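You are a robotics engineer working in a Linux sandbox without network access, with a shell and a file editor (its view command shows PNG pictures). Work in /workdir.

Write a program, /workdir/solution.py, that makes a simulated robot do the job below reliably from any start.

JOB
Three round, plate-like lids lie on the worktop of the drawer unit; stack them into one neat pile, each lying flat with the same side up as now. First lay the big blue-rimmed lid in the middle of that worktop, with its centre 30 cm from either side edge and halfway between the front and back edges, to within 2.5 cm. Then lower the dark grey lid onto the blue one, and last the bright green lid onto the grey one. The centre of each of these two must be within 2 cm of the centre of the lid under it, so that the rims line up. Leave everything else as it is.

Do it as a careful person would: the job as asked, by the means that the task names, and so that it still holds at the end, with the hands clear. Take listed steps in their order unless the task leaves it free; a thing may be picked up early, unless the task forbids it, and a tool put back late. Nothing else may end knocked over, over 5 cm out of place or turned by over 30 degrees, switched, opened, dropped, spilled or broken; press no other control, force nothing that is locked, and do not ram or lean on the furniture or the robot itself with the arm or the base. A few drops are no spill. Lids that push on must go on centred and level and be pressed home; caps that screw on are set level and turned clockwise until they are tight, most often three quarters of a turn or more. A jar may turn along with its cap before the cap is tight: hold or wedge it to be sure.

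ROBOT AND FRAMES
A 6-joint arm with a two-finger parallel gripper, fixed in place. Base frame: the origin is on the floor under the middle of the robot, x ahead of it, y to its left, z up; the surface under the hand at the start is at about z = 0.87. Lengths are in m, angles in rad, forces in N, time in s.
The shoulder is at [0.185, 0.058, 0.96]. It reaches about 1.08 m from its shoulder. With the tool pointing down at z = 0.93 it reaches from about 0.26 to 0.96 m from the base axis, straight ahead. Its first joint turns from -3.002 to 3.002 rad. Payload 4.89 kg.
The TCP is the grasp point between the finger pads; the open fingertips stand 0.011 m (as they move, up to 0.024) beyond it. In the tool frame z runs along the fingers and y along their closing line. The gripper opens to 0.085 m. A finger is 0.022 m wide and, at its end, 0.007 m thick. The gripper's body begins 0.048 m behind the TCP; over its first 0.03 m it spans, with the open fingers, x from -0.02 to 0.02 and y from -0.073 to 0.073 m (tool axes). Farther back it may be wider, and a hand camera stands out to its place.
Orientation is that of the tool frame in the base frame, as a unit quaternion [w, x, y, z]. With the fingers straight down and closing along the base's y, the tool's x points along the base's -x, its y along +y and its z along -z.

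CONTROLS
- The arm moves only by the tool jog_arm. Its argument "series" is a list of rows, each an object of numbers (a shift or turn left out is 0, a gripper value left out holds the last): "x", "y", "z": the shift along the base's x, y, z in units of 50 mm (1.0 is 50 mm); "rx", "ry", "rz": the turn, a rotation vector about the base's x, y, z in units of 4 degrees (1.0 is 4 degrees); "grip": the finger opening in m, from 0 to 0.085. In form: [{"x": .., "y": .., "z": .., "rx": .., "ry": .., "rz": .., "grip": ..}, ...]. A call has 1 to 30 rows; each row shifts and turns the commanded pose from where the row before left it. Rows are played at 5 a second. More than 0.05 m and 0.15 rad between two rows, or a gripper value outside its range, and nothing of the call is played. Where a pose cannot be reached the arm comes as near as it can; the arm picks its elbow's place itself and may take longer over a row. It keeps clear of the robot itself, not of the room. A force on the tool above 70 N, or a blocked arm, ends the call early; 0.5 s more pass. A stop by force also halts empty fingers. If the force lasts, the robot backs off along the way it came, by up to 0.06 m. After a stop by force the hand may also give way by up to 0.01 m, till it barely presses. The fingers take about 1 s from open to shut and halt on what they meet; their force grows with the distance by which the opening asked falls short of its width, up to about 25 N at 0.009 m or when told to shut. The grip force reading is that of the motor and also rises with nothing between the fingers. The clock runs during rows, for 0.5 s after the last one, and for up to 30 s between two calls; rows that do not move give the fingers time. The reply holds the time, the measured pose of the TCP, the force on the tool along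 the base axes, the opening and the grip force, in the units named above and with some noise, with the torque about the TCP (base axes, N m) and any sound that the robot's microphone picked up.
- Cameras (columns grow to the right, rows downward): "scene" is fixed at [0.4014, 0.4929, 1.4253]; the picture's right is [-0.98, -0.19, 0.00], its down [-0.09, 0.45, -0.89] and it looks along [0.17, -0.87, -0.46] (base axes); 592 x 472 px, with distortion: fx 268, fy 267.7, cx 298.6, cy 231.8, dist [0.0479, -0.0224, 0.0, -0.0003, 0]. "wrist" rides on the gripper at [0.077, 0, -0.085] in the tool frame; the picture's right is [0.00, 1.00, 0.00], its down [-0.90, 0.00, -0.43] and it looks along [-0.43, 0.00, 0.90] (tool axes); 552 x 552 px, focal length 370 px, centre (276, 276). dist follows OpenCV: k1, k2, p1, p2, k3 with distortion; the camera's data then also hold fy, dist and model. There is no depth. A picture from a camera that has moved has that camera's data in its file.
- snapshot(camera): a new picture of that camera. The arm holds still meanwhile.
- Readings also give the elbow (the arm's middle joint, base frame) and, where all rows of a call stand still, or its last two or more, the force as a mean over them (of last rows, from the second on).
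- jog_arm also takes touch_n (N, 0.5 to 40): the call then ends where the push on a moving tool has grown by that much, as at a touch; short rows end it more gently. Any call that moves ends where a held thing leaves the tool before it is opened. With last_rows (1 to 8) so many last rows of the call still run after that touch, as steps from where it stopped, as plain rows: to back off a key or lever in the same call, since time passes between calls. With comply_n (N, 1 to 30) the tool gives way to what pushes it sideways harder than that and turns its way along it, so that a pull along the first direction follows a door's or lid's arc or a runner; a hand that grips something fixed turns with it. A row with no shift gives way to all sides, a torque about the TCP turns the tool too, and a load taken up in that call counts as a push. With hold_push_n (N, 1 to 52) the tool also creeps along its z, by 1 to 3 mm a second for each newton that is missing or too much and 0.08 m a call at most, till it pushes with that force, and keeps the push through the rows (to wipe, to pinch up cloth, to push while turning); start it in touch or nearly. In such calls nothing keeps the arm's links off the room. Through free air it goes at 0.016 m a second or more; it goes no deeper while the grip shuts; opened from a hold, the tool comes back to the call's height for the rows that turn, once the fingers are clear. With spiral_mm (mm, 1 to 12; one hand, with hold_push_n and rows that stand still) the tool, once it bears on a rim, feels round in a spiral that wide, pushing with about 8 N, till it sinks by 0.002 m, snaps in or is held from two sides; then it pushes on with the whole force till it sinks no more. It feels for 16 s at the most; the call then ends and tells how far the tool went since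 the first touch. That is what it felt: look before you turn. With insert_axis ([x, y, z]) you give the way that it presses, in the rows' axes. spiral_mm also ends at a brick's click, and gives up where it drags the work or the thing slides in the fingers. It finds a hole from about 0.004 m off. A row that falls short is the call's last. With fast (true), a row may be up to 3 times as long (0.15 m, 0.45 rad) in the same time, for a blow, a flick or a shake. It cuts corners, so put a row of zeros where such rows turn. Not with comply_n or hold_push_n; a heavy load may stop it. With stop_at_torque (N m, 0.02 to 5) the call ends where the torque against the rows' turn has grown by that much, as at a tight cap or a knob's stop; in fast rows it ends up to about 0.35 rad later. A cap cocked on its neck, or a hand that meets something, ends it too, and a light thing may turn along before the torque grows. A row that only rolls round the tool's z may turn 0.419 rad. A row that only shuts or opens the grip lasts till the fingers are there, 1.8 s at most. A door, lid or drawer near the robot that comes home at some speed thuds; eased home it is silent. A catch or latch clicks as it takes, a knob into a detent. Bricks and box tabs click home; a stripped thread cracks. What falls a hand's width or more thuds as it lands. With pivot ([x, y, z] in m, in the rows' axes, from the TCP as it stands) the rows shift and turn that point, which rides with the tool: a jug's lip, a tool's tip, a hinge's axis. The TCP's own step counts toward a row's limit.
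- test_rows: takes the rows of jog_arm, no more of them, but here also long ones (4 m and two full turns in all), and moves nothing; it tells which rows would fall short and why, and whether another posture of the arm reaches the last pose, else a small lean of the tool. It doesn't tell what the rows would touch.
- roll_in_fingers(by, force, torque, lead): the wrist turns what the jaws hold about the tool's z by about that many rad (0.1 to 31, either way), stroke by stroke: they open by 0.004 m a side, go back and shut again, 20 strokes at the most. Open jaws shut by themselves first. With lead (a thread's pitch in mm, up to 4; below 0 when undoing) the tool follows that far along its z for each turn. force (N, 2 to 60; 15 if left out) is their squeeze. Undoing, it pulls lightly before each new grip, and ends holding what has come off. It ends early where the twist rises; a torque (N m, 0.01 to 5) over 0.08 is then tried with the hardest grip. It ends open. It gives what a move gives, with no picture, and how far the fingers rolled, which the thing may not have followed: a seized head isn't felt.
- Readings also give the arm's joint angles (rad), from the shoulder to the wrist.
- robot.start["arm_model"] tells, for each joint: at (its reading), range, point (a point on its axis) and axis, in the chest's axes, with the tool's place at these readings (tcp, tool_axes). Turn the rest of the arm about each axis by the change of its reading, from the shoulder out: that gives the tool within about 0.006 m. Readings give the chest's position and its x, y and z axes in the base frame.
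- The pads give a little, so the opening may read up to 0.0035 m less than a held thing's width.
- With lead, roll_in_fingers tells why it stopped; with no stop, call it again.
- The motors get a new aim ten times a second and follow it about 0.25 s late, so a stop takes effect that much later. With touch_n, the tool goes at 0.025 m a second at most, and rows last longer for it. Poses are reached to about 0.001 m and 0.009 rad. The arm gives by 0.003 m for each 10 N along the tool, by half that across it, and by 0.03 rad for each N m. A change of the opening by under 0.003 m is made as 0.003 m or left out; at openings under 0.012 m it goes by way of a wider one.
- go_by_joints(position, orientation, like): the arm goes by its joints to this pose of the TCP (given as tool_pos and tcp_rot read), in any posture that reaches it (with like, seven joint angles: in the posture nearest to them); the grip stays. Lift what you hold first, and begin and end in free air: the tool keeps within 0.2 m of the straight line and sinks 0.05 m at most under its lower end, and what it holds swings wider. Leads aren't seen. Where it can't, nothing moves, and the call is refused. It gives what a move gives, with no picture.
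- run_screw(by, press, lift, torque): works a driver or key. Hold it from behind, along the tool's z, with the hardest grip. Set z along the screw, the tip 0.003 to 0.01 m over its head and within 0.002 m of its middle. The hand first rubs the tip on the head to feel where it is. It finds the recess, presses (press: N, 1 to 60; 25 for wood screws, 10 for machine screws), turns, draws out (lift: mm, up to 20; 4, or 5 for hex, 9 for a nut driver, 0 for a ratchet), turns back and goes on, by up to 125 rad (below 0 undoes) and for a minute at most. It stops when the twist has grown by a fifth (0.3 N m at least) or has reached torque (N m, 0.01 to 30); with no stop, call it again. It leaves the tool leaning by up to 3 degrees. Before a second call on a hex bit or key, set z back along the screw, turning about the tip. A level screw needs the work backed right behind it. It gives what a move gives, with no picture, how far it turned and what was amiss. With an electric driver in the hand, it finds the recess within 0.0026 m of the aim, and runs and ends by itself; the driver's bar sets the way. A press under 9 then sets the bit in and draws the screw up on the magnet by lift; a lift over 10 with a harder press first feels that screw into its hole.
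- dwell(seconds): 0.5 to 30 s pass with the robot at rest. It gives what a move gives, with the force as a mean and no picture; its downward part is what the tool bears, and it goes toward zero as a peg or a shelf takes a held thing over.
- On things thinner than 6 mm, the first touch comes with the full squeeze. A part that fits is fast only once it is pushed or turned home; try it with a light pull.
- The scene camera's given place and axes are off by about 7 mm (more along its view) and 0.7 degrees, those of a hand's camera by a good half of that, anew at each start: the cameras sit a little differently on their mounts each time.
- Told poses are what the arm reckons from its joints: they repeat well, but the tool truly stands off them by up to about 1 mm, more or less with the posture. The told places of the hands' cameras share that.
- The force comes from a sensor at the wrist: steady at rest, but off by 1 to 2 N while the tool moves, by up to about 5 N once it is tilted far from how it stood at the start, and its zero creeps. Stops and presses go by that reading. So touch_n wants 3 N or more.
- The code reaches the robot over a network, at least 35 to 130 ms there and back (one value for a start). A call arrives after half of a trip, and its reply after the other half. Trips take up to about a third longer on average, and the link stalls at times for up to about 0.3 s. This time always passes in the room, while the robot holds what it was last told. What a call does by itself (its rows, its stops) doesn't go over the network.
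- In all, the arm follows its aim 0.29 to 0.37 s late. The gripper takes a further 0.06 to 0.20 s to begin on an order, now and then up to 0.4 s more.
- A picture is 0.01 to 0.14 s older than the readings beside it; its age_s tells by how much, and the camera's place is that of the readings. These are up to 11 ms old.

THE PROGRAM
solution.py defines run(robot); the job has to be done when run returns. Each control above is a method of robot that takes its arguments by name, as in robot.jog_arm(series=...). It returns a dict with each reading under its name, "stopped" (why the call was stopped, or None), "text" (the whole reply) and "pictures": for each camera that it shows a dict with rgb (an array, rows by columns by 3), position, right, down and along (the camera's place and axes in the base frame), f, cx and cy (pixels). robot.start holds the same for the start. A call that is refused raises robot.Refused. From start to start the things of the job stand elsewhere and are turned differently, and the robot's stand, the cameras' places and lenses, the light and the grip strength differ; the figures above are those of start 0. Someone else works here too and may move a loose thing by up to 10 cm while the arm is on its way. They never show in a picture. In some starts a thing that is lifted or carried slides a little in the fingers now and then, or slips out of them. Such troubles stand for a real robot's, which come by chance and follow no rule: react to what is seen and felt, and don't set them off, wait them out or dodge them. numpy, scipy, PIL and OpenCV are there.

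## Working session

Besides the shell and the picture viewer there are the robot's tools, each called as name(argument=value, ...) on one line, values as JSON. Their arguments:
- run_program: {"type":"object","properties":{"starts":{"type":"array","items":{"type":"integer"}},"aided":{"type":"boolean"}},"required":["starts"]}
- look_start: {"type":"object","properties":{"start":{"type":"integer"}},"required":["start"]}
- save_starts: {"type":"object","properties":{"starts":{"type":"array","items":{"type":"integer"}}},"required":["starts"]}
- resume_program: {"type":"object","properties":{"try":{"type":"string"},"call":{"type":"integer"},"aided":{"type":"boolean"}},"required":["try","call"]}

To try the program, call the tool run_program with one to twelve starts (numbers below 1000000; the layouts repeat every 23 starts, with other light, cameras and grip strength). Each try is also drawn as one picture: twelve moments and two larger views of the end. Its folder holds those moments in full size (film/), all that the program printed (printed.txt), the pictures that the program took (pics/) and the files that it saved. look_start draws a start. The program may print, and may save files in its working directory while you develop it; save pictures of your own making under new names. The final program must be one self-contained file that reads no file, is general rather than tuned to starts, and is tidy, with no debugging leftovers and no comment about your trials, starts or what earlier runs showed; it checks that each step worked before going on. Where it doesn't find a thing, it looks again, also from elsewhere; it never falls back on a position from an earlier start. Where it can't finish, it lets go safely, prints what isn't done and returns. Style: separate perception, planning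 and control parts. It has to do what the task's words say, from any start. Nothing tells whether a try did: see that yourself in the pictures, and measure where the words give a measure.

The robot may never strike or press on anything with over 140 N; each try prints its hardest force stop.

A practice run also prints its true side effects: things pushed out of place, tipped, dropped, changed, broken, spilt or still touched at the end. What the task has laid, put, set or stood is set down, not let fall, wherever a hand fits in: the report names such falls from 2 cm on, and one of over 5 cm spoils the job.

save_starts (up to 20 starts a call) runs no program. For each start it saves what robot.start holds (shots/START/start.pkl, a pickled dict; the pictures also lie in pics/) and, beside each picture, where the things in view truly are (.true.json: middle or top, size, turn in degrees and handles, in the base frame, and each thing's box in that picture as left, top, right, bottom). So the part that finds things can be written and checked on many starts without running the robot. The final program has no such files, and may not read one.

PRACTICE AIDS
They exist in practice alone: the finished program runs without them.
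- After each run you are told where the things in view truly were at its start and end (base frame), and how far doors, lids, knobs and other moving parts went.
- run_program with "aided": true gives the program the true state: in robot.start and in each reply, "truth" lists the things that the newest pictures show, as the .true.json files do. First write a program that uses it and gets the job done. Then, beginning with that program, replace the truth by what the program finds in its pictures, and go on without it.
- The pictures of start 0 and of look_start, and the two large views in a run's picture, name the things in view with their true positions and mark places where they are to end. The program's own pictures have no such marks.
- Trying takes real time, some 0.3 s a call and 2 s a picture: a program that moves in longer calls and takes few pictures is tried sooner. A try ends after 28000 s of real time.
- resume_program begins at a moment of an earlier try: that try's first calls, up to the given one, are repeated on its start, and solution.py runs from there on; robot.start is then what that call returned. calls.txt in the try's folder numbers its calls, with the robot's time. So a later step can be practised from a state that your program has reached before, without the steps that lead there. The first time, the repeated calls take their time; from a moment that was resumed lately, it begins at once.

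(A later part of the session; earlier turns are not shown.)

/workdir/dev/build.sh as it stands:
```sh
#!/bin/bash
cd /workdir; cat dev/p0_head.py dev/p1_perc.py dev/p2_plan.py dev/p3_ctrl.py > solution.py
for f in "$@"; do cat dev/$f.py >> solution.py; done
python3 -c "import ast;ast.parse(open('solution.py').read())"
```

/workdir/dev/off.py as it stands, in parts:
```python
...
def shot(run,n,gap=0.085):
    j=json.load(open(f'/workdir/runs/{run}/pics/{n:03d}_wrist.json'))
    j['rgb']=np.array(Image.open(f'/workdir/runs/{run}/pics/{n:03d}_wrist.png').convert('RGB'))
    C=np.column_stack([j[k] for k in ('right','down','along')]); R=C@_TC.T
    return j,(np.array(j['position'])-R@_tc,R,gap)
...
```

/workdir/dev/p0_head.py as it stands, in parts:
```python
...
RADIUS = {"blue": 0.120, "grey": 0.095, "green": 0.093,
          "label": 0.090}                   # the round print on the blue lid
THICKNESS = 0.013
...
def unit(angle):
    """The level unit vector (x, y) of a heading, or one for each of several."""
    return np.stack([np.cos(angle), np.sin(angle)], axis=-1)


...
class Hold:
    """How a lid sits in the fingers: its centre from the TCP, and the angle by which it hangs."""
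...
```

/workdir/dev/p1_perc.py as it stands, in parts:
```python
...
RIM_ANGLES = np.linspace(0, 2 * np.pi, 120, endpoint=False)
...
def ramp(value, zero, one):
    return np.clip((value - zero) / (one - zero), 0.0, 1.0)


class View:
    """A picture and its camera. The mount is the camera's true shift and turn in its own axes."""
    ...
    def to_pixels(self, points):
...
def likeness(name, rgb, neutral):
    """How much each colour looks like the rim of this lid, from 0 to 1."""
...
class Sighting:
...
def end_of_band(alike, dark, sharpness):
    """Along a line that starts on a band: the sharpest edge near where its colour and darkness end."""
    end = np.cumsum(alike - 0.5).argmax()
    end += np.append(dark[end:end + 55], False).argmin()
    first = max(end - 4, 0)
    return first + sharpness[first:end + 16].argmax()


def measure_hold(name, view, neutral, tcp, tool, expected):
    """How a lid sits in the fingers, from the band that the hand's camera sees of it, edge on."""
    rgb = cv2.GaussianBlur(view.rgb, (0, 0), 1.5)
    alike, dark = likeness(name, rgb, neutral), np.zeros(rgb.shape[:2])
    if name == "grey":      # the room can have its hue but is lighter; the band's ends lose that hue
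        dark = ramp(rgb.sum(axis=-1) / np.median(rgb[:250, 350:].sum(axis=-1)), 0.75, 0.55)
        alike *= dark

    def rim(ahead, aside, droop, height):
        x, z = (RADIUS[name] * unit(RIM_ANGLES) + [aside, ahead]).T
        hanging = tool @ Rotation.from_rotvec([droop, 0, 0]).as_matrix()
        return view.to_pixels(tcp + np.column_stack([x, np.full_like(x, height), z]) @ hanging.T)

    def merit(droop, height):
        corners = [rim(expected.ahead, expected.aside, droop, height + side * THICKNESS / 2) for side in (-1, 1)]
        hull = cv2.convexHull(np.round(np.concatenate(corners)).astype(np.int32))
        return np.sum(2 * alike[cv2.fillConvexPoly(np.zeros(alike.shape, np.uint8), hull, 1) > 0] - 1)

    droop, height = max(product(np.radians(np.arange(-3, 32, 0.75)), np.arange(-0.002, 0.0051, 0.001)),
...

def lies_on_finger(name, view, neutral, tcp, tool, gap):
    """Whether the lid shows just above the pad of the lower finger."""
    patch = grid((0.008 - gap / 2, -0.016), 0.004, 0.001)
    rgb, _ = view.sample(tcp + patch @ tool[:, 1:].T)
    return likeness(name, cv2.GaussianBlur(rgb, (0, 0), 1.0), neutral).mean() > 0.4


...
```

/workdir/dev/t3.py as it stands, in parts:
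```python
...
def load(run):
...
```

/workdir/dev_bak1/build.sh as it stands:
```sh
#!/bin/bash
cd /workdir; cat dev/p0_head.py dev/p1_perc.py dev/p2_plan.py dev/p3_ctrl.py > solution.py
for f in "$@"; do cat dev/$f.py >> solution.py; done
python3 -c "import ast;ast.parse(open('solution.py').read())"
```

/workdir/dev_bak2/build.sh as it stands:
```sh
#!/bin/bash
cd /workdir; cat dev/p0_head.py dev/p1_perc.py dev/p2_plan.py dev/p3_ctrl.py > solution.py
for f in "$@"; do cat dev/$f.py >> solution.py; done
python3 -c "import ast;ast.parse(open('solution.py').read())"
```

```bash
cd /workdir && dev/build.sh && time python3 dev/t3.py 018 019 020 021
```

```text
019_start7 147 grey err -9 -1 0.3 true droop 1.2
019_start7 149 grey err -10 -1 0.8 true droop 1.5
019_start7 152 grey err -6 -1 0.4 true droop 1.8
020_start0 216 grey err -10 -1 -1.4 true droop 3.6
020_start0 219 grey err -10 -0 -2.0 true droop 4.3
020_start3 213 grey err -10 1 -2.2 true droop 2.2
021_start0 151 grey err 6 -10 -13.8 true droop 22.0
021_start3 91 blue err -6 1 -9.7 true droop 9.7
021_start3 171 grey err 2 -3 -9.4 true droop 9.4
021_start5 173 grey err -5 1 -7.2 true droop 13.9
021_start6 89 blue err -5 2 -0.2 true droop 1.7
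021_start6 153 grey err 0 -1 -8.3 true droop 14.3
021_start6 305 green err -5 1 -1.0 true droop 10.0
021_start8 172 grey err -1 1 -5.5 true droop 11.5
blue 87 [-1.5  0.6 -0.4] [1.3 1.2 1.4] [5.7 3.  9.7]
grey 96 [-2.5  1.  -0.5] [2.3 1.5 2.3] [10.5 10.3 13.8]
green 84 [-1.9  1.  -0.2] [1.2 0.8 1.1] [5.2 2.5 2.6]
real	0m46.228s
user	0m44.060s
sys	0m0.862s
```

View /tmp/m.png

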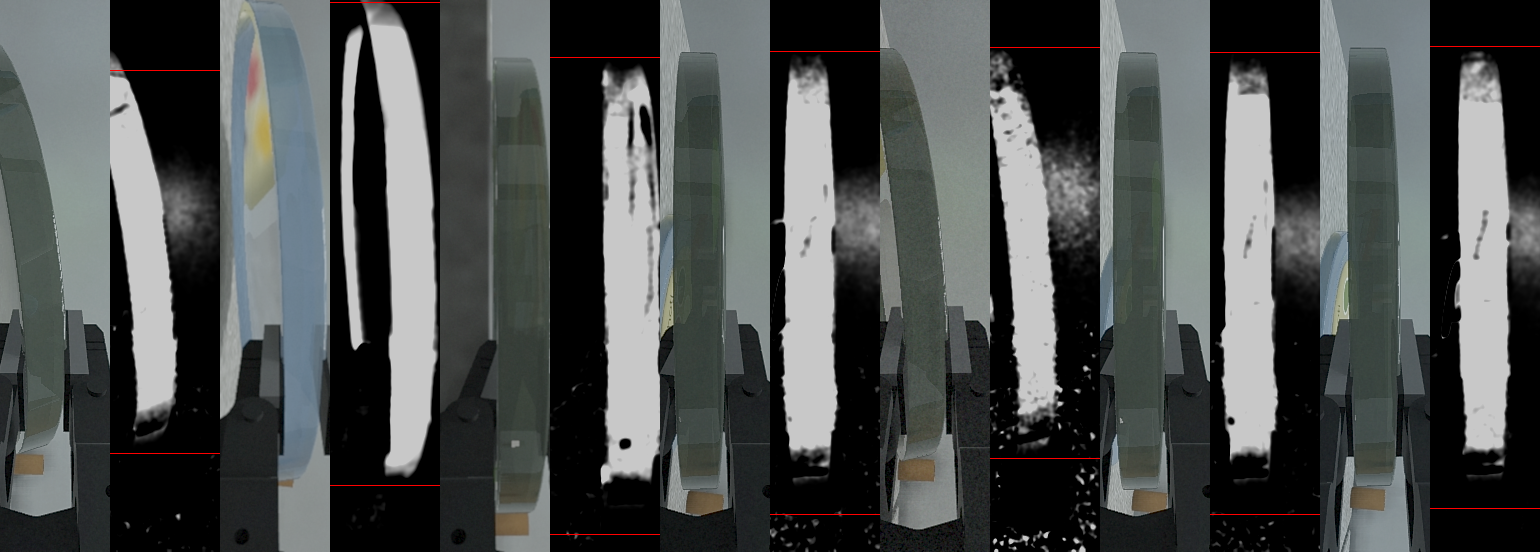

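```bash
cd /workdir && python3 - <<'E'
p='dev/p1_perc.py'; s=open(p).read()
s=s.replace('''        dark = ramp(rgb.sum(axis=-1) / np.median(rgb[:250, 350:].sum(axis=-1)), 0.75, 0.55)
''','''        dark = ramp((rgb / neutral).max(axis=-1) / np.median(rgb[:250, 350:].mean(axis=-1)), 0.78, 0.58)
''')
s=s.replace('''    def merit(droop, height):
        corners = [rim(expected.ahead, expected.aside, droop, height + side * THICKNESS / 2) for side in (-1, 1)]
        hull = cv2.convexHull(np.round(np.concatenate(corners)).astype(np.int32))
        return np.sum(2 * alike[cv2.fillConvexPoly(np.zeros(alike.shape, np.uint8), hull, 1) > 0] - 1)
''','''    eye = ((view.position - tcp) @ tool)[::2] - [expected.aside, expected.ahead]
    near_side = np.roll(np.arange(len(RIM_ANGLES)), -np.argmin(unit(RIM_ANGLES) @ eye))
    near_side = near_side[unit(RIM_ANGLES[near_side]) @ eye > RADIUS[name]]

    def merit(droop, height):
        """The band must have the lid's colour; its face may, for some lids are clear."""
        lower, upper = (np.round(rim(expected.ahead, expected.aside, droop, height + side * THICKNESS / 2))
                        .astype(np.int32) for side in (-1, 1))
        parts = np.zeros(alike.shape, np.uint8)
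        cv2.fillConvexPoly(parts, cv2.convexHull(np.concatenate([lower, upper])), 1)
        cv2.fillPoly(parts, [np.concatenate([lower[near_side], upper[near_side][::-1]])], 2)
        return np.sum(2 * alike[parts == 2] - 1) + np.sum(alike[parts == 1] - 0.1)
''')
open(p,'w').write(s)
E
time python3 dev/t3.py 018 019 020 021
```

```text
018_start13 147 grey err -10 0 -0.1 true droop 0.9
018_start4 147 grey err -11 1 1.3 true droop 1.7
018_start7 147 grey err -9 -0 0.4 true droop 1.1
018_start7 149 grey err -12 -2 -0.5 true droop 2.0
019_start7 147 grey err -9 -1 0.3 true droop 1.2
019_start7 152 grey err -6 -1 0.4 true droop 1.8
020_start0 216 grey err -10 -1 -1.4 true droop 3.6
020_start0 219 grey err -10 -0 -2.0 true droop 4.3
021_start0 151 grey err 2 -6 -19.5 true droop 22.0
021_start3 91 blue err -4 1 -7.2 true droop 9.7
021_start3 171 grey err -3 1 -6.9 true droop 9.4
021_start5 173 grey err 56 -74 0.4 true droop 13.9
021_start6 89 blue err -5 2 -0.2 true droop 1.7
021_start6 153 grey err -10 -4 -11.8 true droop 14.3
021_start6 305 green err -5 1 -0.2 true droop 10.0
blue 87 [-1.5  0.6 -0.1] [1.3 1.2 1.1] [5.4 3.  7.2]
grey 96 [-2.3  0.2 -0.4] [6.5 7.7 2.6] [55.6 74.3 19.5]
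green 84 [-1.9  1.  -0.1] [1.2 0.8 1. ] [5.2 2.5 2.6]
real	1m4.843s
user	1m3.020s
sys	0m0.467s
```

View /tmp/m.png

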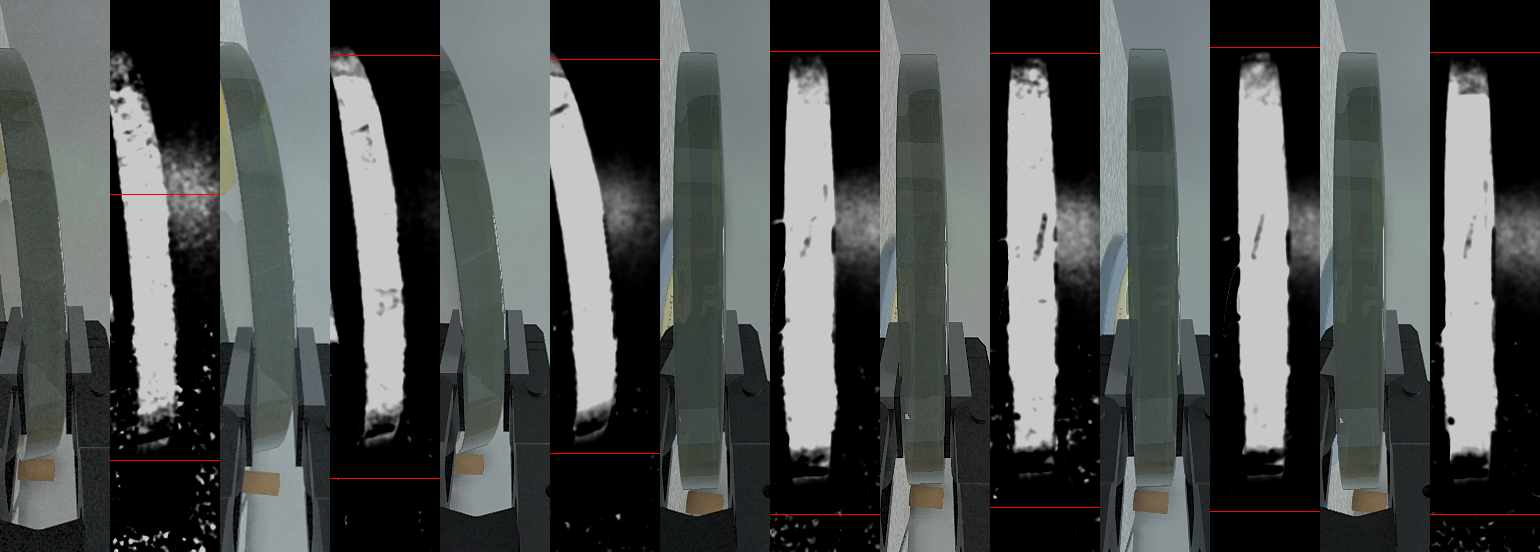

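```bash
cd /workdir && cat > dev/t5.py <<'E'
exec(open('/workdir/dev/off.py').read())
import pickle
ims=[]
for run,k in [('021_start0',151),('021_start6',153),('021_start5',173),('021_start8',172),('018_start7',149)]:
    for n,name,ah,asd,dr,mount,neutral,b in pickle.load(open(f'/workdir/runs/{run}/holds.pkl','rb')):
        if n!=k: continue
        s=shot(run,n,0.0125); tcp,tool,_=s[1]; v=View(s[0],mount)
        im=(255*(s[0]['rgb']/255)**.6).astype(np.uint8).copy()
        print(run,ah-(RADIUS[name]-b+.023),asd,dr)
        for h in (-.0065,.0065):
            x,z=(RADIUS[name]*unit(RIM_ANGLES)+[asd,ah]).T
            px=v.to_pixels(tcp+np.column_stack([x,0*x+h,z])@(tool@Rotation.from_rotvec([np.radians(dr),0,0]).as_matrix()).T)
            cv2.polylines(im,[px.astype(np.int32)],True,(255,0,0),1)
        ims.append(im[:,60:360])
        rgb=v.rgb/neutral; print(np.median(rgb[:250,350:].mean(axis=-1)), [rgb[r,258].round().tolist() for r in range(440,525,6)])
Image.fromarray(np.hstack(ims)).save('/tmp/m.png')
E
python3 dev/t5.py
```

```text
021_start0 -0.0020000000000000018 0.006 22.0
113.258865 [[60.0, 64.0, 63.0], [70.0, 73.0, 74.0], [77.0, 77.0, 77.0], [81.0, 58.0, 35.0], [82.0, 59.0, 35.0], [80.0, 56.0, 33.0], [94.0, 94.0, 94.0], [95.0, 97.0, 99.0], [98.0, 101.0, 102.0], [100.0, 102.0, 104.0], [99.0, 101.0, 103.0], [99.0, 101.0, 103.0], [99.0, 101.0, 103.0], [5.0, 6.0, 6.0], [6.0, 6.0, 7.0]]
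021_start6 0.009999999999999995 0.004 14.3
116.515625 [[55.0, 60.0, 57.0], [69.0, 75.0, 73.0], [81.0, 84.0, 85.0], [94.0, 97.0, 98.0], [92.0, 95.0, 97.0], [92.0, 88.0, 84.0], [83.0, 61.0, 37.0], [86.0, 62.0, 37.0], [87.0, 62.0, 38.0], [95.0, 87.0, 79.0], [97.0, 99.0, 102.0], [92.0, 96.0, 98.0], [94.0, 96.0, 97.0], [94.0, 97.0, 98.0], [96.0, 99.0, 99.0]]
021_start5 0.0010000000000000009 -0.002 13.9
95.15065 [[33.0, 34.0, 27.0], [41.0, 45.0, 45.0], [59.0, 60.0, 61.0], [50.0, 46.0, 40.0], [67.0, 47.0, 28.0], [71.0, 50.0, 30.0], [66.0, 45.0, 26.0], [72.0, 70.0, 70.0], [71.0, 72.0, 72.0], [79.0, 80.0, 82.0], [84.0, 85.0, 87.0], [88.0, 89.0, 92.0], [86.0, 87.0, 88.0], [85.0, 86.0, 87.0], [82.0, 85.0, 86.0]]
021_start8 0.0040000000000000036 -0.002 11.5
127.3017 [[45.0, 47.0, 40.0], [37.0, 41.0, 34.0], [45.0, 45.0, 36.0], [55.0, 56.0, 51.0], [64.0, 69.0, 68.0], [84.0, 88.0, 88.0], [110.0, 111.0, 114.0], [109.0, 113.0, 115.0], [89.0, 66.0, 44.0], [98.0, 72.0, 44.0], [100.0, 73.0, 44.0], [94.0, 68.0, 41.0], [94.0, 67.0, 41.0], [112.0, 115.0, 118.0], [114.0, 117.0, 119.0]]
018_start7 0.0 -0.001 2.0
102.4368 [[33.0, 38.0, 35.0], [28.0, 31.0, 27.0], [31.0, 33.0, 27.0], [32.0, 32.0, 25.0], [32.0, 32.0, 25.0], [36.0, 34.0, 27.0], [45.0, 48.0, 46.0], [61.0, 65.0, 65.0], [37.0, 38.0, 37.0], [49.0, 35.0, 21.0], [49.0, 34.0, 21.0], [52.0, 36.0, 22.0], [58.0, 58.0, 57.0], [63.0, 65.0, 67.0], [66.0, 68.0, 70.0]]
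```

View /tmp/m.png

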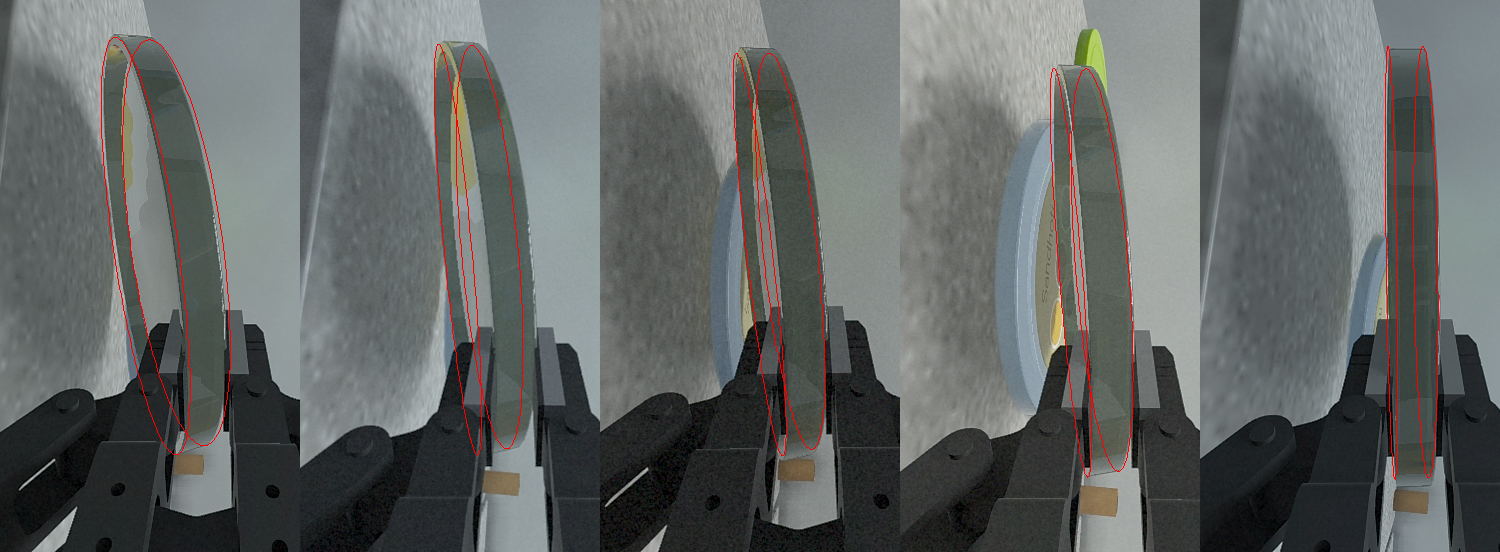

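```bash
cd /workdir && python3 - <<'E'
p='dev/p1_perc.py'; s=open(p).read()
a=s.index('def measure_hold'); b=s.index('def lies_on_finger')
s=s[:a]+'''def band_evidence(name, view, neutral):
    """For each pixel: how much it has the lid's colour, whether it may be the lid all the same, its edge."""
    rgb = cv2.GaussianBlur(view.rgb, (0, 0), 1.5)
    alike = likeness(name, rgb, neutral)
    sharpness = np.linalg.norm(np.gradient(view.rgb, axis=0), axis=-1)
    if name != "grey":
        return alike, np.zeros(alike.shape), sharpness
    # The room can have the grey lid's hue but is lighter; the band's ends lose that hue.
    balanced = rgb / neutral
    coloured = np.ptp(balanced, axis=-1) > 0.4 * balanced.max(axis=-1) + 4
    plain = cv2.dilate(coloured.astype(np.uint8), np.ones((9, 9))) == 0
    dark = ramp(rgb.sum(axis=-1) / np.median(rgb[:250, 350:].sum(axis=-1)), 0.75, 0.55)
    return alike * dark, dark * plain, sharpness * plain


def measure_hold(name, view, neutral, tcp, tool, expected):
    """How a lid sits in the fingers, from the band of its rim that the hand's camera sees edge on."""
    alike, dark, sharpness = band_evidence(name, view, neutral)
    eye = ((view.position - tcp) @ tool)[::2] - [expected.aside, expected.ahead]
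    near_side = np.roll(np.arange(len(RIM_ANGLES)), -np.argmin(unit(RIM_ANGLES) @ eye))
    near_side = near_side[unit(RIM_ANGLES[near_side]) @ eye > RADIUS[name]]

    def rim(ahead, aside, droop, height):
        x, z = (RADIUS[name] * unit(RIM_ANGLES) + [aside, ahead]).T
        hanging = tool @ Rotation.from_rotvec([droop, 0, 0]).as_matrix()
        return view.to_pixels(tcp + np.column_stack([x, np.full_like(x, height), z]) @ hanging.T)

    def merit(droop, height):
        """The band must have the lid's colour; the face that shows beside it need not."""
        lower, upper = (np.round(rim(expected.ahead, expected.aside, droop, height + side * THICKNESS / 2))
                        .astype(np.int32) for side in (-1, 1))
        parts = np.zeros(alike.shape, np.uint8)
        cv2.fillConvexPoly(parts, cv2.convexHull(np.concatenate([lower, upper])), 1)
        cv2.fillPoly(parts, [np.concatenate([lower[near_side], upper[near_side][::-1]])], 2)
        return np.sum(2 * alike[parts == 2] - 1) + np.sum(alike[parts == 1] - 0.1)

    droop, height = max(product(np.radians(np.arange(-3, 32, 0.75)), np.arange(-0.002, 0.0051, 0.001)),
                        key=lambda guess: merit(*guess))

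    # The band's two ends tell where the centre is. The blue lid's upper end is out of view.
    band = rim(expected.ahead, expected.aside, droop, height)[near_side]
    band = band[band[:, 1].argsort()]
    rows = np.arange(len(alike))[:, None]
    line = rows, np.round(np.interp(rows, band[:, 1], band[:, 0])).astype(int) + np.arange(-8, 9)
    profiles = [image[line].mean(axis=1) for image in (alike, dark, sharpness)]
    middle = len(rows) // 2
    top, bottom = (middle + way * end_of_band(*(profile[middle::way] for profile in profiles)) for way in (-1, 1))
    if bottom - top < 300:
        return Hold(expected.ahead, expected.aside, droop)

    def errors(place):
        seen = rim(*place, droop, height)[:, 1]
        return [(seen.min() - top) * (name != "blue"), seen.max() - bottom, (place[1] - expected.aside) * 300]

    return Hold(*least_squares(errors, [expected.ahead, expected.aside], x_scale=0.01).x, droop)


'''+s[b:]
s=s.replace("    end += np.append(dark[end:end + 55], False).argmin()","    end += np.append(dark[end:end + 55] > 0.5, False).argmin()")
open(p,'w').write(s)
E
time python3 dev/t3.py 018 019 020 021 028
```

```text
021_start3 91 blue err -5 1 0.1 true droop 9.7
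021_start6 89 blue err -6 2 -0.2 true droop 1.7
021_start6 305 green err -5 1 -0.2 true droop 10.0
028_start11 325 green err -7 1 -0.8 true droop 11.3
028_start8 304 green err 18 -11 14.0 true droop 17.5
blue 101 [-1.4  0.6 -0. ] [1.5 1.1 0.8] [5.8 3.  2.1]
grey 135 [-1.4  0.9  0. ] [1.4 1.4 1.1] [4.4 4.  2.3]
green 123 [-1.5  1.   0. ] [2.2 1.4 1.6] [18.1 10.9 14. ]
real	3m39.386s
user	3m33.858s
sys	0m1.803s
```

View /tmp/m.png

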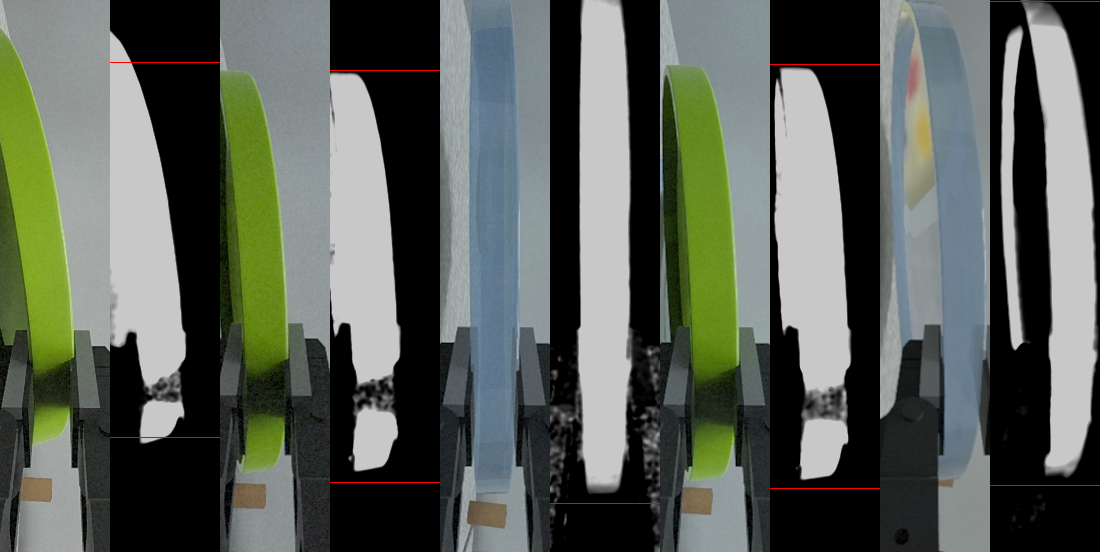

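```bash
cd /workdir && python3 - <<'E'
p='dev/p1_perc.py'; s=open(p).read()
s=s.replace('''        """The band must have the lid's colour; the face that shows beside it need not."""''','''        """The band must have the lid's colour; the underside beside it only where that is opaque."""''')
s=s.replace("np.sum(alike[parts == 1] - 0.1)",'np.sum(alike[parts == 1] - (0.5 if name == "green" else 0.1))')
open(p,'w').write(s)
E
time python3 dev/t3.py 021 028; dev/build.sh; python3 -m pyflakes solution.py 2>&1 | head; grep -n "rests_on" solution.py
```

```text
021_start3 91 blue err -5 1 0.1 true droop 9.7
021_start6 89 blue err -6 2 -0.2 true droop 1.7
021_start6 305 green err -5 1 -1.0 true droop 10.0
028_start11 325 green err -7 1 -0.8 true droop 11.3
blue 27 [-1.4  1.   0.2] [2.1 1.2 0.7] [5.8 3.  1.6]
grey 78 [-1.3  1.1  0.1] [1.5 1.3 1.1] [4.4 4.  2.2]
green 60 [-1.5  1.3 -0.2] [1.6 0.8 1. ] [6.8 3.7 2.2]
python3.13: No module named pyflakes
294:def rests_on(centre, other, other_centre):
303:    return max(int(leans), sum(rests_on(centre, other, lid.centre) for other, lid in lower.items()))
real	0m34.890s
user	0m34.915s
sys	0m0.168s
```

run_program(starts=[100,101,102,103,104,105,106,107,108,109,110,111])

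```text
start 100: the program ran to its end; ended at 296 s after 204 calls; force stops 0; side effects: none; picture: runs/029_start100/film.png
truly, at the start (base frame, m): container lid middle [0.415, -0.27, 0.876], turned 90.0 degrees; supply unit worktop top [0.598, -0.43, 0.87], turned -90.0 degrees; container lid middle [0.385, -0.61, 0.876], turned 90.0 degrees; container lid middle [0.705, -0.22, 0.876], turned 90.0 degrees
truly, at the end (base frame, m): container lid middle [0.597, -0.431, 0.876], turned 90.0 degrees; supply unit worktop top [0.598, -0.43, 0.87], turned -90.0 degrees; container lid middle [0.598, -0.43, 0.889], turned 91.0 degrees; container lid middle [0.597, -0.43, 0.902], turned 91.0 degrees; top supply unit drawer middle [0.532, -0.43, 0.744], slid to 0.0 (shut 0.0, open 0.445); empty roll core middle [0.795, -0.69, 0.898], turned 90.0 degrees
truly, parts that move: top supply unit drawer slides from 0 (shut) to 445 (open) mm: 0 at the start, 0 to 0 on the way, 0 at the end; second supply unit drawer slides from 0 (shut) to 445 (open) mm: 0 at the start, 0 to 0 on the way, 0 at the end; third supply unit drawer slides from 0 (shut) to 445 (open) mm: 0 at the start, 0 to 0 on the way, 0 at the end
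slide the grey lid
slide the blue lid
lay the blue lid
slide the grey lid
lay the grey lid
slide the green lid
lay the green lid
the blue lid is in place, 2 mm from its aim
the grey lid is in place, 3 mm from its aim
the green lid is in place, 3 mm from its aim

start 101: the program ran to its end; ended at 310 s after 204 calls; force stops 0; side effects: none; picture: runs/029_start101/film.png
truly, at the start (base frame, m): container lid middle [0.495, -0.22, 0.876], turned 90.0 degrees; supply unit worktop top [0.598, -0.38, 0.87], turned -90.0 degrees; container lid middle [0.465, -0.56, 0.876], turned 90.0 degrees; container lid middle [0.785, -0.17, 0.876], turned 90.0 degrees; top supply unit drawer middle [0.532, -0.38, 0.744], slid to 0.0 (shut 0.0, open 0.445)
truly, at the end (base frame, m): container lid middle [0.602, -0.378, 0.876], turned 90.0 degrees; supply unit worktop top [0.598, -0.38, 0.87], turned -90.0 degrees; container lid middle [0.595, -0.383, 0.889], turned 91.0 degrees; container lid middle [0.6, -0.38, 0.902], turned 90.0 degrees; top supply unit drawer middle [0.532, -0.38, 0.744], slid to 0.0 (shut 0.0, open 0.445); empty roll core middle [0.875, -0.64, 0.898], turned 90.0 degrees
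truly, parts that move: top supply unit drawer slides from 0 (shut) to 445 (open) mm: 0 at the start, 0 to 0 on the way, 0 at the end; second supply unit drawer slides from 0 (shut) to 445 (open) mm: 0 at the start, 0 to 0 on the way, 0 at the end; third supply unit drawer slides from 0 (shut) to 445 (open) mm: 0 at the start, 0 to 0 on the way, 0 at the end
slide the grey lid
slide the blue lid
lay the blue lid
slide the grey lid
lay the grey lid
slide the green lid
lay the green lid
the blue lid is in place, 4 mm from its aim
the grey lid is in place, 5 mm from its aim
the green lid is in place, 3 mm from its aim

start 102: the program ran to its end; ended at 319 s after 222 calls; force stops 0; side effects: none; picture: runs/029_start102/film.png
truly, at the start (base frame, m): container lid middle [0.374, -0.22, 0.876], turned 90.0 degrees; supply unit worktop top [0.548, -0.38, 0.87], turned -90.0 degrees; container lid middle [0.344, -0.56, 0.876], turned 90.0 degrees; container lid middle [0.664, -0.17, 0.876], turned 90.0 degrees; top supply unit drawer middle [0.482, -0.38, 0.744], slid to 0.0 (shut 0.0, open 0.445)
truly, at the end (base frame, m): container lid middle [0.553, -0.376, 0.876], turned 90.0 degrees; supply unit worktop top [0.548, -0.38, 0.87], turned -90.0 degrees; container lid middle [0.548, -0.386, 0.889], turned 91.0 degrees; container lid middle [0.553, -0.375, 0.902], turned 89.0 degrees; top supply unit drawer middle [0.482, -0.38, 0.744], slid to 0.0 (shut 0.0, open 0.445); empty roll core middle [0.754, -0.64, 0.898], turned 90.0 degrees
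truly, parts that move: top supply unit drawer slides from 0 (shut) to 445 (open) mm: 0 at the start, 0 to 0 on the way, 0 at the end; second supply unit drawer slides from 0 (shut) to 445 (open) mm: 0 at the start, 0 to 0 on the way, 0 at the end; cardboard box left flap turns from -90 (shut) to 60 (open) degrees: 7 at the start, 7 to 7 on the way, 7 at the end; third supply unit drawer slides from 0 (shut) to 445 (open) mm: 0 at the start, 0 to 0 on the way, 0 at the end
slide the grey lid
slide the blue lid
lay the blue lid
slide the grey lid
lay the grey lid
slide the green lid
lay the green lid
push the green lid
the blue lid is in place, 6 mm from its aim
the grey lid is in place, 9 mm from its aim
the green lid is in place, 9 mm from its aim

start 103: the program ran to its end; ended at 325 s after 221 calls; force stops 0; side effects: none; picture: runs/029_start103/film.png
truly, at the start (base frame, m): container lid middle [0.443, -0.27, 0.876], turned 90.0 degrees; supply unit worktop top [0.598, -0.43, 0.87], turned -90.0 degrees; container lid middle [0.413, -0.61, 0.876], turned 90.0 degrees; container lid middle [0.733, -0.22, 0.876], turned 90.0 degrees
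truly, at the end (base frame, m): container lid middle [0.614, -0.426, 0.876], turned 88.0 degrees; supply unit worktop top [0.598, -0.43, 0.87], turned -90.0 degrees; container lid middle [0.612, -0.428, 0.889], turned 94.0 degrees; container lid middle [0.616, -0.426, 0.902], turned 89.0 degrees; top supply unit drawer middle [0.532, -0.43, 0.744], slid to 0.0 (shut 0.0, open 0.445); empty roll core middle [0.823, -0.69, 0.898], turned 90.0 degrees
truly, parts that move: top supply unit drawer slides from 0 (shut) to 445 (open) mm: 0 at the start, 0 to 0 on the way, 0 at the end; second supply unit drawer slides from 0 (shut) to 445 (open) mm: 0 at the start, 0 to 0 on the way, 0 at the end; third supply unit drawer slides from 0 (shut) to 445 (open) mm: 0 at the start, 0 to 0 on the way, 0 at the end
slide the grey lid
slide the blue lid
lay the blue lid
slide the grey lid
lay the grey lid
push the grey lid
slide the green lid
lay the green lid
the blue lid is in place, 16 mm from its aim
the grey lid is in place, 1 mm from its aim
the green lid is in place, 2 mm from its aim

start 104: the program ran to its end; ended at 339 s after 242 calls; force stops 0; side effects: none; picture: runs/029_start104/film.png
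truly, at the start (base frame, m): container lid middle [0.436, -0.22, 0.876], turned 90.0 degrees; supply unit worktop top [0.548, -0.38, 0.87], turned -90.0 degrees; container lid middle [0.406, -0.56, 0.876], turned 90.0 degrees; container lid middle [0.726, -0.17, 0.876], turned 90.0 degrees; top supply unit drawer middle [0.482, -0.38, 0.744], slid to 0.0 (shut 0.0, open 0.445)
truly, at the end (base frame, m): container lid middle [0.551, -0.382, 0.876], turned 89.0 degrees; supply unit worktop top [0.548, -0.38, 0.87], turned -90.0 degrees; container lid middle [0.546, -0.386, 0.889], turned 90.0 degrees; container lid middle [0.558, -0.384, 0.902], turned 85.0 degrees; top supply unit drawer middle [0.482, -0.38, 0.744], slid to 0.0 (shut 0.0, open 0.445); empty roll core middle [0.816, -0.64, 0.898], turned 90.0 degrees
truly, parts that move: top supply unit drawer slides from 0 (shut) to 445 (open) mm: 0 at the start, 0 to 0 on the way, 0 at the end; cardboard box left flap turns from -90 (shut) to 60 (open) degrees: 7 at the start, 7 to 7 on the way, 7 at the end; second supply unit drawer slides from 0 (shut) to 445 (open) mm: 0 at the start, 0 to 0 on the way, 0 at the end; third supply unit drawer slides from 0 (shut) to 445 (open) mm: 0 at the start, 0 to 0 on the way, 0 at the end
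slide the grey lid
slide the blue lid
lay the blue lid
slide the blue lid
slide the grey lid
lay the grey lid
slide the green lid
lay the green lid
push the green lid
the blue lid is in place, 2 mm from its aim
the grey lid is in place, 3 mm from its aim
the green lid is in place, 8 mm from its aim

start 105: the program ran to its end; ended at 294 s after 202 calls; force stops 0; side effects: none; picture: runs/029_start105/film.png
truly, at the start (base frame, m): container lid middle [0.48, -0.27, 0.876], turned 90.0 degrees; supply unit worktop top [0.598, -0.43, 0.87], turned -90.0 degrees; container lid middle [0.45, -0.61, 0.876], turned 90.0 degrees; container lid middle [0.77, -0.22, 0.876], turned 90.0 degrees; top supply unit drawer middle [0.532, -0.43, 0.744], slid to 0.0 (shut 0.0, open 0.445)
truly, at the end (base frame, m): container lid middle [0.606, -0.425, 0.876], turned 90.0 degrees; supply unit worktop top [0.598, -0.43, 0.87], turned -90.0 degrees; container lid middle [0.61, -0.422, 0.889], turned 90.0 degrees; container lid middle [0.614, -0.42, 0.902], turned 90.0 degrees; top supply unit drawer middle [0.532, -0.43, 0.744], slid to 0.0 (shut 0.0, open 0.445); empty roll core middle [0.86, -0.69, 0.898], turned 90.0 degrees
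truly, parts that move: top supply unit drawer slides from 0 (shut) to 445 (open) mm: 0 at the start, 0 to 0 on the way, 0 at the end; cardboard box left flap turns from -90 (shut) to 60 (open) degrees: 7 at the start, 7 to 7 on the way, 7 at the end; second supply unit drawer slides from 0 (shut) to 445 (open) mm: 0 at the start, 0 to 0 on the way, 0 at the end; third supply unit drawer slides from 0 (shut) to 445 (open) mm: 0 at the start, 0 to 0 on the way, 0 at the end
slide the grey lid
slide the blue lid
lay the blue lid
slide the grey lid
lay the grey lid
slide the green lid
lay the green lid
the blue lid is in place, 9 mm from its aim
the grey lid is in place, 6 mm from its aim
the green lid is in place, 2 mm from its aim

start 106: the program ran to its end; ended at 287 s after 202 calls; force stops 0; side effects: none; picture: runs/029_start106/film.png
truly, at the start (base frame, m): container lid middle [0.537, -0.27, 0.876], turned 90.0 degrees; supply unit worktop top [0.648, -0.43, 0.87], turned -90.0 degrees; container lid middle [0.507, -0.61, 0.876], turned 90.0 degrees; container lid middle [0.827, -0.22, 0.876], turned 90.0 degrees
truly, at the end (base frame, m): container lid middle [0.653, -0.427, 0.876], turned 90.0 degrees; supply unit worktop top [0.648, -0.43, 0.87], turned -90.0 degrees; container lid middle [0.653, -0.428, 0.889], turned 90.0 degrees; container lid middle [0.652, -0.428, 0.902], turned 90.0 degrees; top supply unit drawer middle [0.582, -0.43, 0.744], slid to 0.0 (shut 0.0, open 0.445); empty roll core middle [0.917, -0.69, 0.898], turned 90.0 degrees
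truly, parts that move: top supply unit drawer slides from 0 (shut) to 445 (open) mm: 0 at the start, 0 to 0 on the way, 0 at the end; cardboard box left flap turns from -90 (shut) to 60 (open) degrees: 7 at the start, 7 to 7 on the way, 7 at the end; second supply unit drawer slides from 0 (shut) to 445 (open) mm: 0 at the start, 0 to 0 on the way, 0 at the end; third supply unit drawer slides from 0 (shut) to 445 (open) mm: 0 at the start, 0 to 0 on the way, 0 at the end
slide the grey lid
slide the blue lid
lay the blue lid
slide the grey lid
lay the grey lid
slide the green lid
lay the green lid
the blue lid is in place, 5 mm from its aim
the grey lid is in place, 1 mm from its aim
the green lid is in place, 2 mm from its aim

start 107: the program ran to its end; ended at 289 s after 202 calls; force stops 0; side effects: none; picture: runs/029_start107/film.png
truly, at the start (base frame, m): container lid middle [0.494, -0.27, 0.876], turned 90.0 degrees; supply unit worktop top [0.598, -0.43, 0.87], turned -90.0 degrees; container lid middle [0.464, -0.61, 0.876], turned 90.0 degrees; container lid middle [0.784, -0.22, 0.876], turned 90.0 degrees; top supply unit drawer middle [0.532, -0.43, 0.744], slid to 0.0 (shut 0.0, open 0.445)
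truly, at the end (base frame, m): container lid middle [0.599, -0.426, 0.876], turned 91.0 degrees; supply unit worktop top [0.598, -0.43, 0.87], turned -90.0 degrees; container lid middle [0.603, -0.424, 0.889], turned 91.0 degrees; container lid middle [0.614, -0.414, 0.902], turned 92.0 degrees; top supply unit drawer middle [0.532, -0.43, 0.744], slid to 0.0 (shut 0.0, open 0.445); empty roll core middle [0.874, -0.69, 0.898], turned 90.0 degrees
truly, parts that move: top supply unit drawer slides from 0 (shut) to 445 (open) mm: 0 at the start, 0 to 0 on the way, 0 at the end; cardboard box left flap turns from -90 (shut) to 60 (open) degrees: 7 at the start, 7 to 7 on the way, 7 at the end; second supply unit drawer slides from 0 (shut) to 445 (open) mm: 0 at the start, 0 to 0 on the way, 0 at the end; third supply unit drawer slides from 0 (shut) to 445 (open) mm: 0 at the start, 0 to 0 on the way, 0 at the end
slide the grey lid
slide the blue lid
lay the blue lid
slide the grey lid
lay the grey lid
slide the green lid
lay the green lid
the blue lid is in place, 3 mm from its aim
the grey lid is in place, 6 mm from its aim
the green lid is in place, 13 mm from its aim

start 108: the program ran to its end; ended at 288 s after 202 calls; force stops 0; side effects: none; picture: runs/029_start108/film.png
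truly, at the start (base frame, m): container lid middle [0.46, -0.27, 0.876], turned 90.0 degrees; supply unit worktop top [0.648, -0.43, 0.87], turned -90.0 degrees; container lid middle [0.43, -0.61, 0.876], turned 90.0 degrees; container lid middle [0.75, -0.22, 0.876], turned 90.0 degrees
truly, at the end (base frame, m): container lid middle [0.653, -0.428, 0.876], turned 89.0 degrees; supply unit worktop top [0.648, -0.43, 0.87], turned -90.0 degrees; container lid middle [0.649, -0.431, 0.889], turned 91.0 degrees; container lid middle [0.653, -0.428, 0.902], turned 90.0 degrees; top supply unit drawer middle [0.582, -0.43, 0.744], slid to 0.0 (shut 0.0, open 0.445); empty roll core middle [0.84, -0.69, 0.898], turned 90.0 degrees
truly, parts that move: top supply unit drawer slides from 0 (shut) to 445 (open) mm: 0 at the start, 0 to 0 on the way, 0 at the end; second supply unit drawer slides from 0 (shut) to 445 (open) mm: 0 at the start, 0 to 0 on the way, 0 at the end; cardboard box left flap turns from -90 (shut) to 60 (open) degrees: 7 at the start, 7 to 7 on the way, 7 at the end; third supply unit drawer slides from 0 (shut) to 445 (open) mm: 0 at the start, 0 to 0 on the way, 0 at the end
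slide the grey lid
slide the blue lid
lay the blue lid
slide the grey lid
lay the grey lid
slide the green lid
lay the green lid
the blue lid is in place, 5 mm from its aim
the grey lid is in place, 2 mm from its aim
the green lid is in place, 3 mm from its aim

start 109: the program ran to its end; ended at 306 s after 204 calls; force stops 0; side effects: none; picture: runs/029_start109/film.png
truly, at the start (base frame, m): container lid middle [0.476, -0.27, 0.876], turned 90.0 degrees; supply unit worktop top [0.598, -0.43, 0.87], turned -90.0 degrees; container lid middle [0.446, -0.61, 0.876], turned 90.0 degrees; container lid middle [0.766, -0.22, 0.876], turned 90.0 degrees; top supply unit drawer middle [0.532, -0.43, 0.744], slid to 0.0 (shut 0.0, open 0.445)
truly, at the end (base frame, m): container lid middle [0.6, -0.427, 0.876], turned 90.0 degrees; supply unit worktop top [0.598, -0.43, 0.87], turned -90.0 degrees; container lid middle [0.601, -0.426, 0.889], turned 90.0 degrees; container lid middle [0.606, -0.422, 0.902], turned 89.0 degrees; empty roll core middle [0.856, -0.69, 0.898], turned 90.0 degrees
truly, parts that move: top supply unit drawer slides from 0 (shut) to 445 (open) mm: 0 at the start, 0 to 0 on the way, 0 at the end; second supply unit drawer slides from 0 (shut) to 445 (open) mm: 0 at the start, 0 to 0 on the way, 0 at the end
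slide the grey lid
slide the blue lid
lay the blue lid
slide the grey lid
lay the grey lid
slide the green lid
lay the green lid
the blue lid is in place, 3 mm from its aim
the grey lid is in place, 4 mm from its aim
the green lid is in place, 4 mm from its aim

start 110: the program ran to its end; ended at 305 s after 219 calls; force stops 0; side effects: none; picture: runs/029_start110/film.png
truly, at the start (base frame, m): container lid middle [0.419, -0.27, 0.876], turned 90.0 degrees; supply unit worktop top [0.598, -0.43, 0.87], turned -90.0 degrees; container lid middle [0.389, -0.61, 0.876], turned 90.0 degrees; container lid middle [0.709, -0.22, 0.876], turned 90.0 degrees
truly, at the end (base frame, m): container lid middle [0.602, -0.428, 0.876], turned 90.0 degrees; supply unit worktop top [0.598, -0.43, 0.87], turned -90.0 degrees; container lid middle [0.599, -0.433, 0.889], turned 90.0 degrees; container lid middle [0.608, -0.424, 0.902], turned 96.0 degrees; empty roll core middle [0.799, -0.69, 0.898], turned 90.0 degrees
truly, parts that move: top supply unit drawer slides from 0 (shut) to 445 (open) mm: 0 at the start, 0 to 0 on the way, 0 at the end; second supply unit drawer slides from 0 (shut) to 445 (open) mm: 0 at the start, 0 to 0 on the way, 0 at the end
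slide the grey lid
slide the blue lid
lay the blue lid
slide the grey lid
lay the grey lid
slide the green lid
lay the green lid
push the green lid
the blue lid is in place, 4 mm from its aim
the grey lid is in place, 4 mm from its aim
the green lid is in place, 10 mm from its aim

start 111: the program ran to its end; ended at 306 s after 204 calls; force stops 0; side effects: none; picture: runs/029_start111/film.png
truly, at the start (base frame, m): container lid middle [0.486, -0.27, 0.876], turned 90.0 degrees; supply unit worktop top [0.648, -0.43, 0.87], turned -90.0 degrees; container lid middle [0.456, -0.61, 0.876], turned 90.0 degrees; container lid middle [0.776, -0.22, 0.876], turned 90.0 degrees; top supply unit drawer middle [0.582, -0.43, 0.744], slid to 0.0 (shut 0.0, open 0.445)
truly, at the end (base frame, m): container lid middle [0.653, -0.423, 0.876], turned 93.0 degrees; supply unit worktop top [0.648, -0.43, 0.87], turned -90.0 degrees; container lid middle [0.656, -0.421, 0.889], turned 91.0 degrees; container lid middle [0.66, -0.418, 0.902], turned 90.0 degrees; top supply unit drawer middle [0.582, -0.43, 0.744], slid to 0.0 (shut 0.0, open 0.445); empty roll core middle [0.866, -0.69, 0.898], turned 90.0 degrees
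truly, parts that move: top supply unit drawer slides from 0 (shut) to 445 (open) mm: 0 at the start, 0 to 0 on the way, 0 at the end; second supply unit drawer slides from 0 (shut) to 445 (open) mm: 0 at the start, 0 to 0 on the way, 0 at the end; cardboard box left flap turns from -90 (shut) to 60 (open) degrees: 7 at the start, 7 to 7 on the way, 7 at the end; third supply unit drawer slides from 0 (shut) to 445 (open) mm: 0 at the start, 0 to 0 on the way, 0 at the end
slide the grey lid
slide the blue lid
lay the blue lid
slide the grey lid
lay the grey lid
slide the green lid
lay the green lid
the blue lid is in place, 8 mm from its aim
the grey lid is in place, 5 mm from its aim
the green lid is in place, 4 mm from its aim
```

View /workdir/runs/029_start107/film.png

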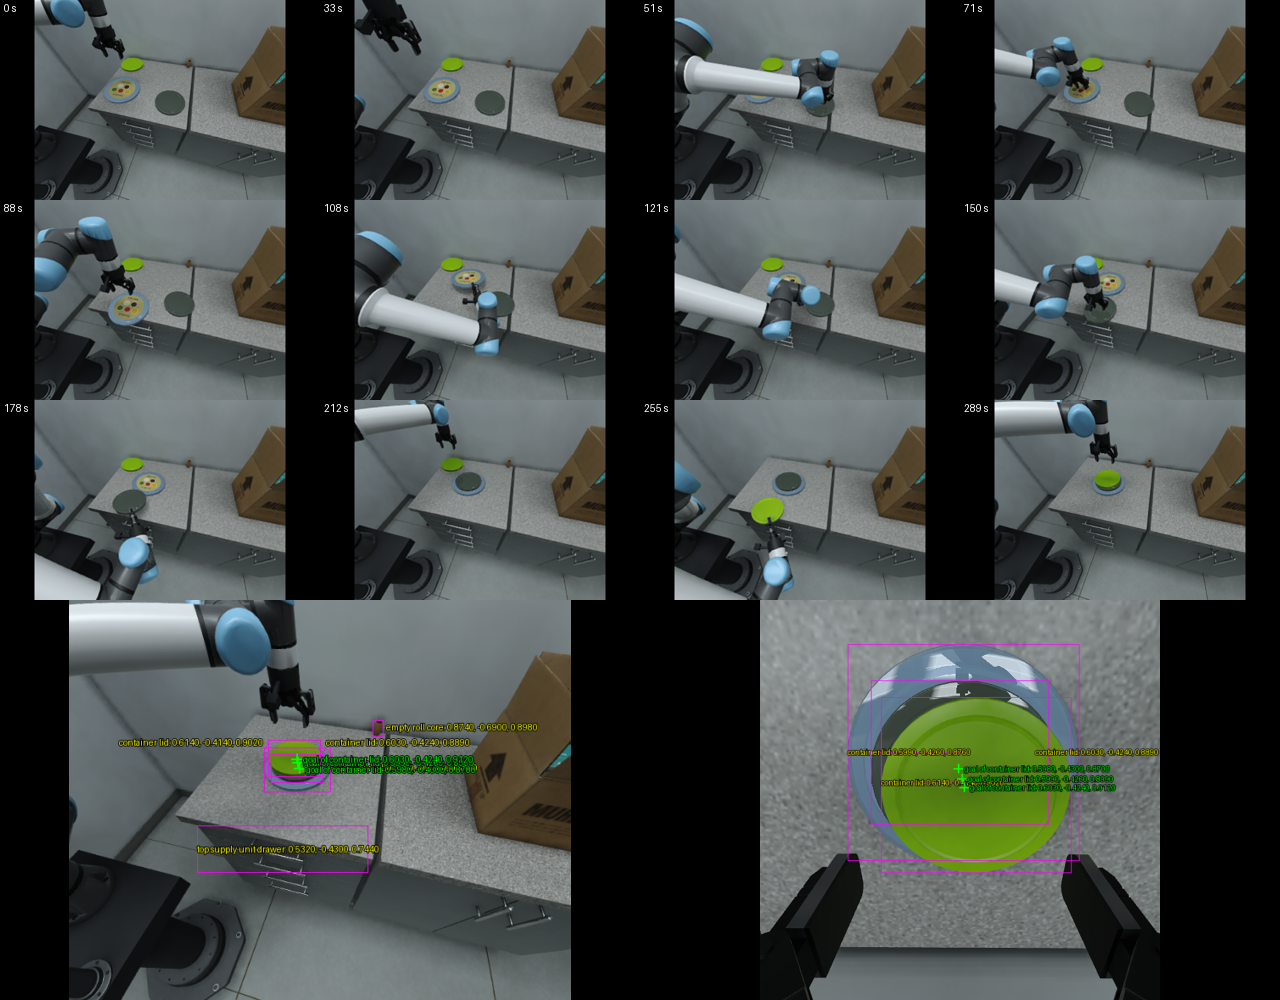

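```bash
cd /workdir && cp solution.py solution_029.py && cp -r dev dev_bak3; ls runs/029_start107 runs/029_start107/pics | head -30; grep -h "survey" runs/028_start0/log.txt | tail -3
```

```text
runs/029_start107:
calls.txt
film
film.png
pics
printed.txt
solution.py

runs/029_start107/pics:
000_scene.json
000_scene.png
000_wrist.json
000_wrist.png
004_wrist.json
004_wrist.png
008_wrist.json
008_wrist.png
012_wrist.json
012_wrist.png
015_wrist.json
015_wrist.png
022_wrist.json
022_wrist.png
025_wrist.json
025_wrist.png
029_wrist.json
029_wrist.png
031_wrist.json
031_wrist.png
036_wrist.json
  survey t 473.4 z 0.8710 blue[ 0.608 -0.43 ]L0s1.00 grey[ 0.61 -0.43]L1s1.00 green[ 0.345 -0.379]L0s1.00 clutter 0  [0.607, -0.43, 0.876]t0 [0.61, -0.43, 0.889]t0 [0.345, -0.38, 0.876]t0
  survey t 523.2 z 0.8710 blue[ 0.609 -0.43 ]L0s0.74 grey[ 0.613 -0.429]L1s0.46 green[ 0.625 -0.418]L2s1.00 clutter 0  [0.607, -0.43, 0.876]t0 [0.61, -0.43, 0.889]t0 [0.625, -0.419, 0.902]t0
  survey t 546.3 z 0.8710 blue[ 0.609 -0.43 ]L0s0.80 grey[ 0.609 -0.434]L1s0.42 green[ 0.614 -0.426]L2s1.00 clutter 0  [0.607, -0.43, 0.876]t0 [0.606, -0.436, 0.889]t0 [0.614, -0.427, 0.902]t0
```

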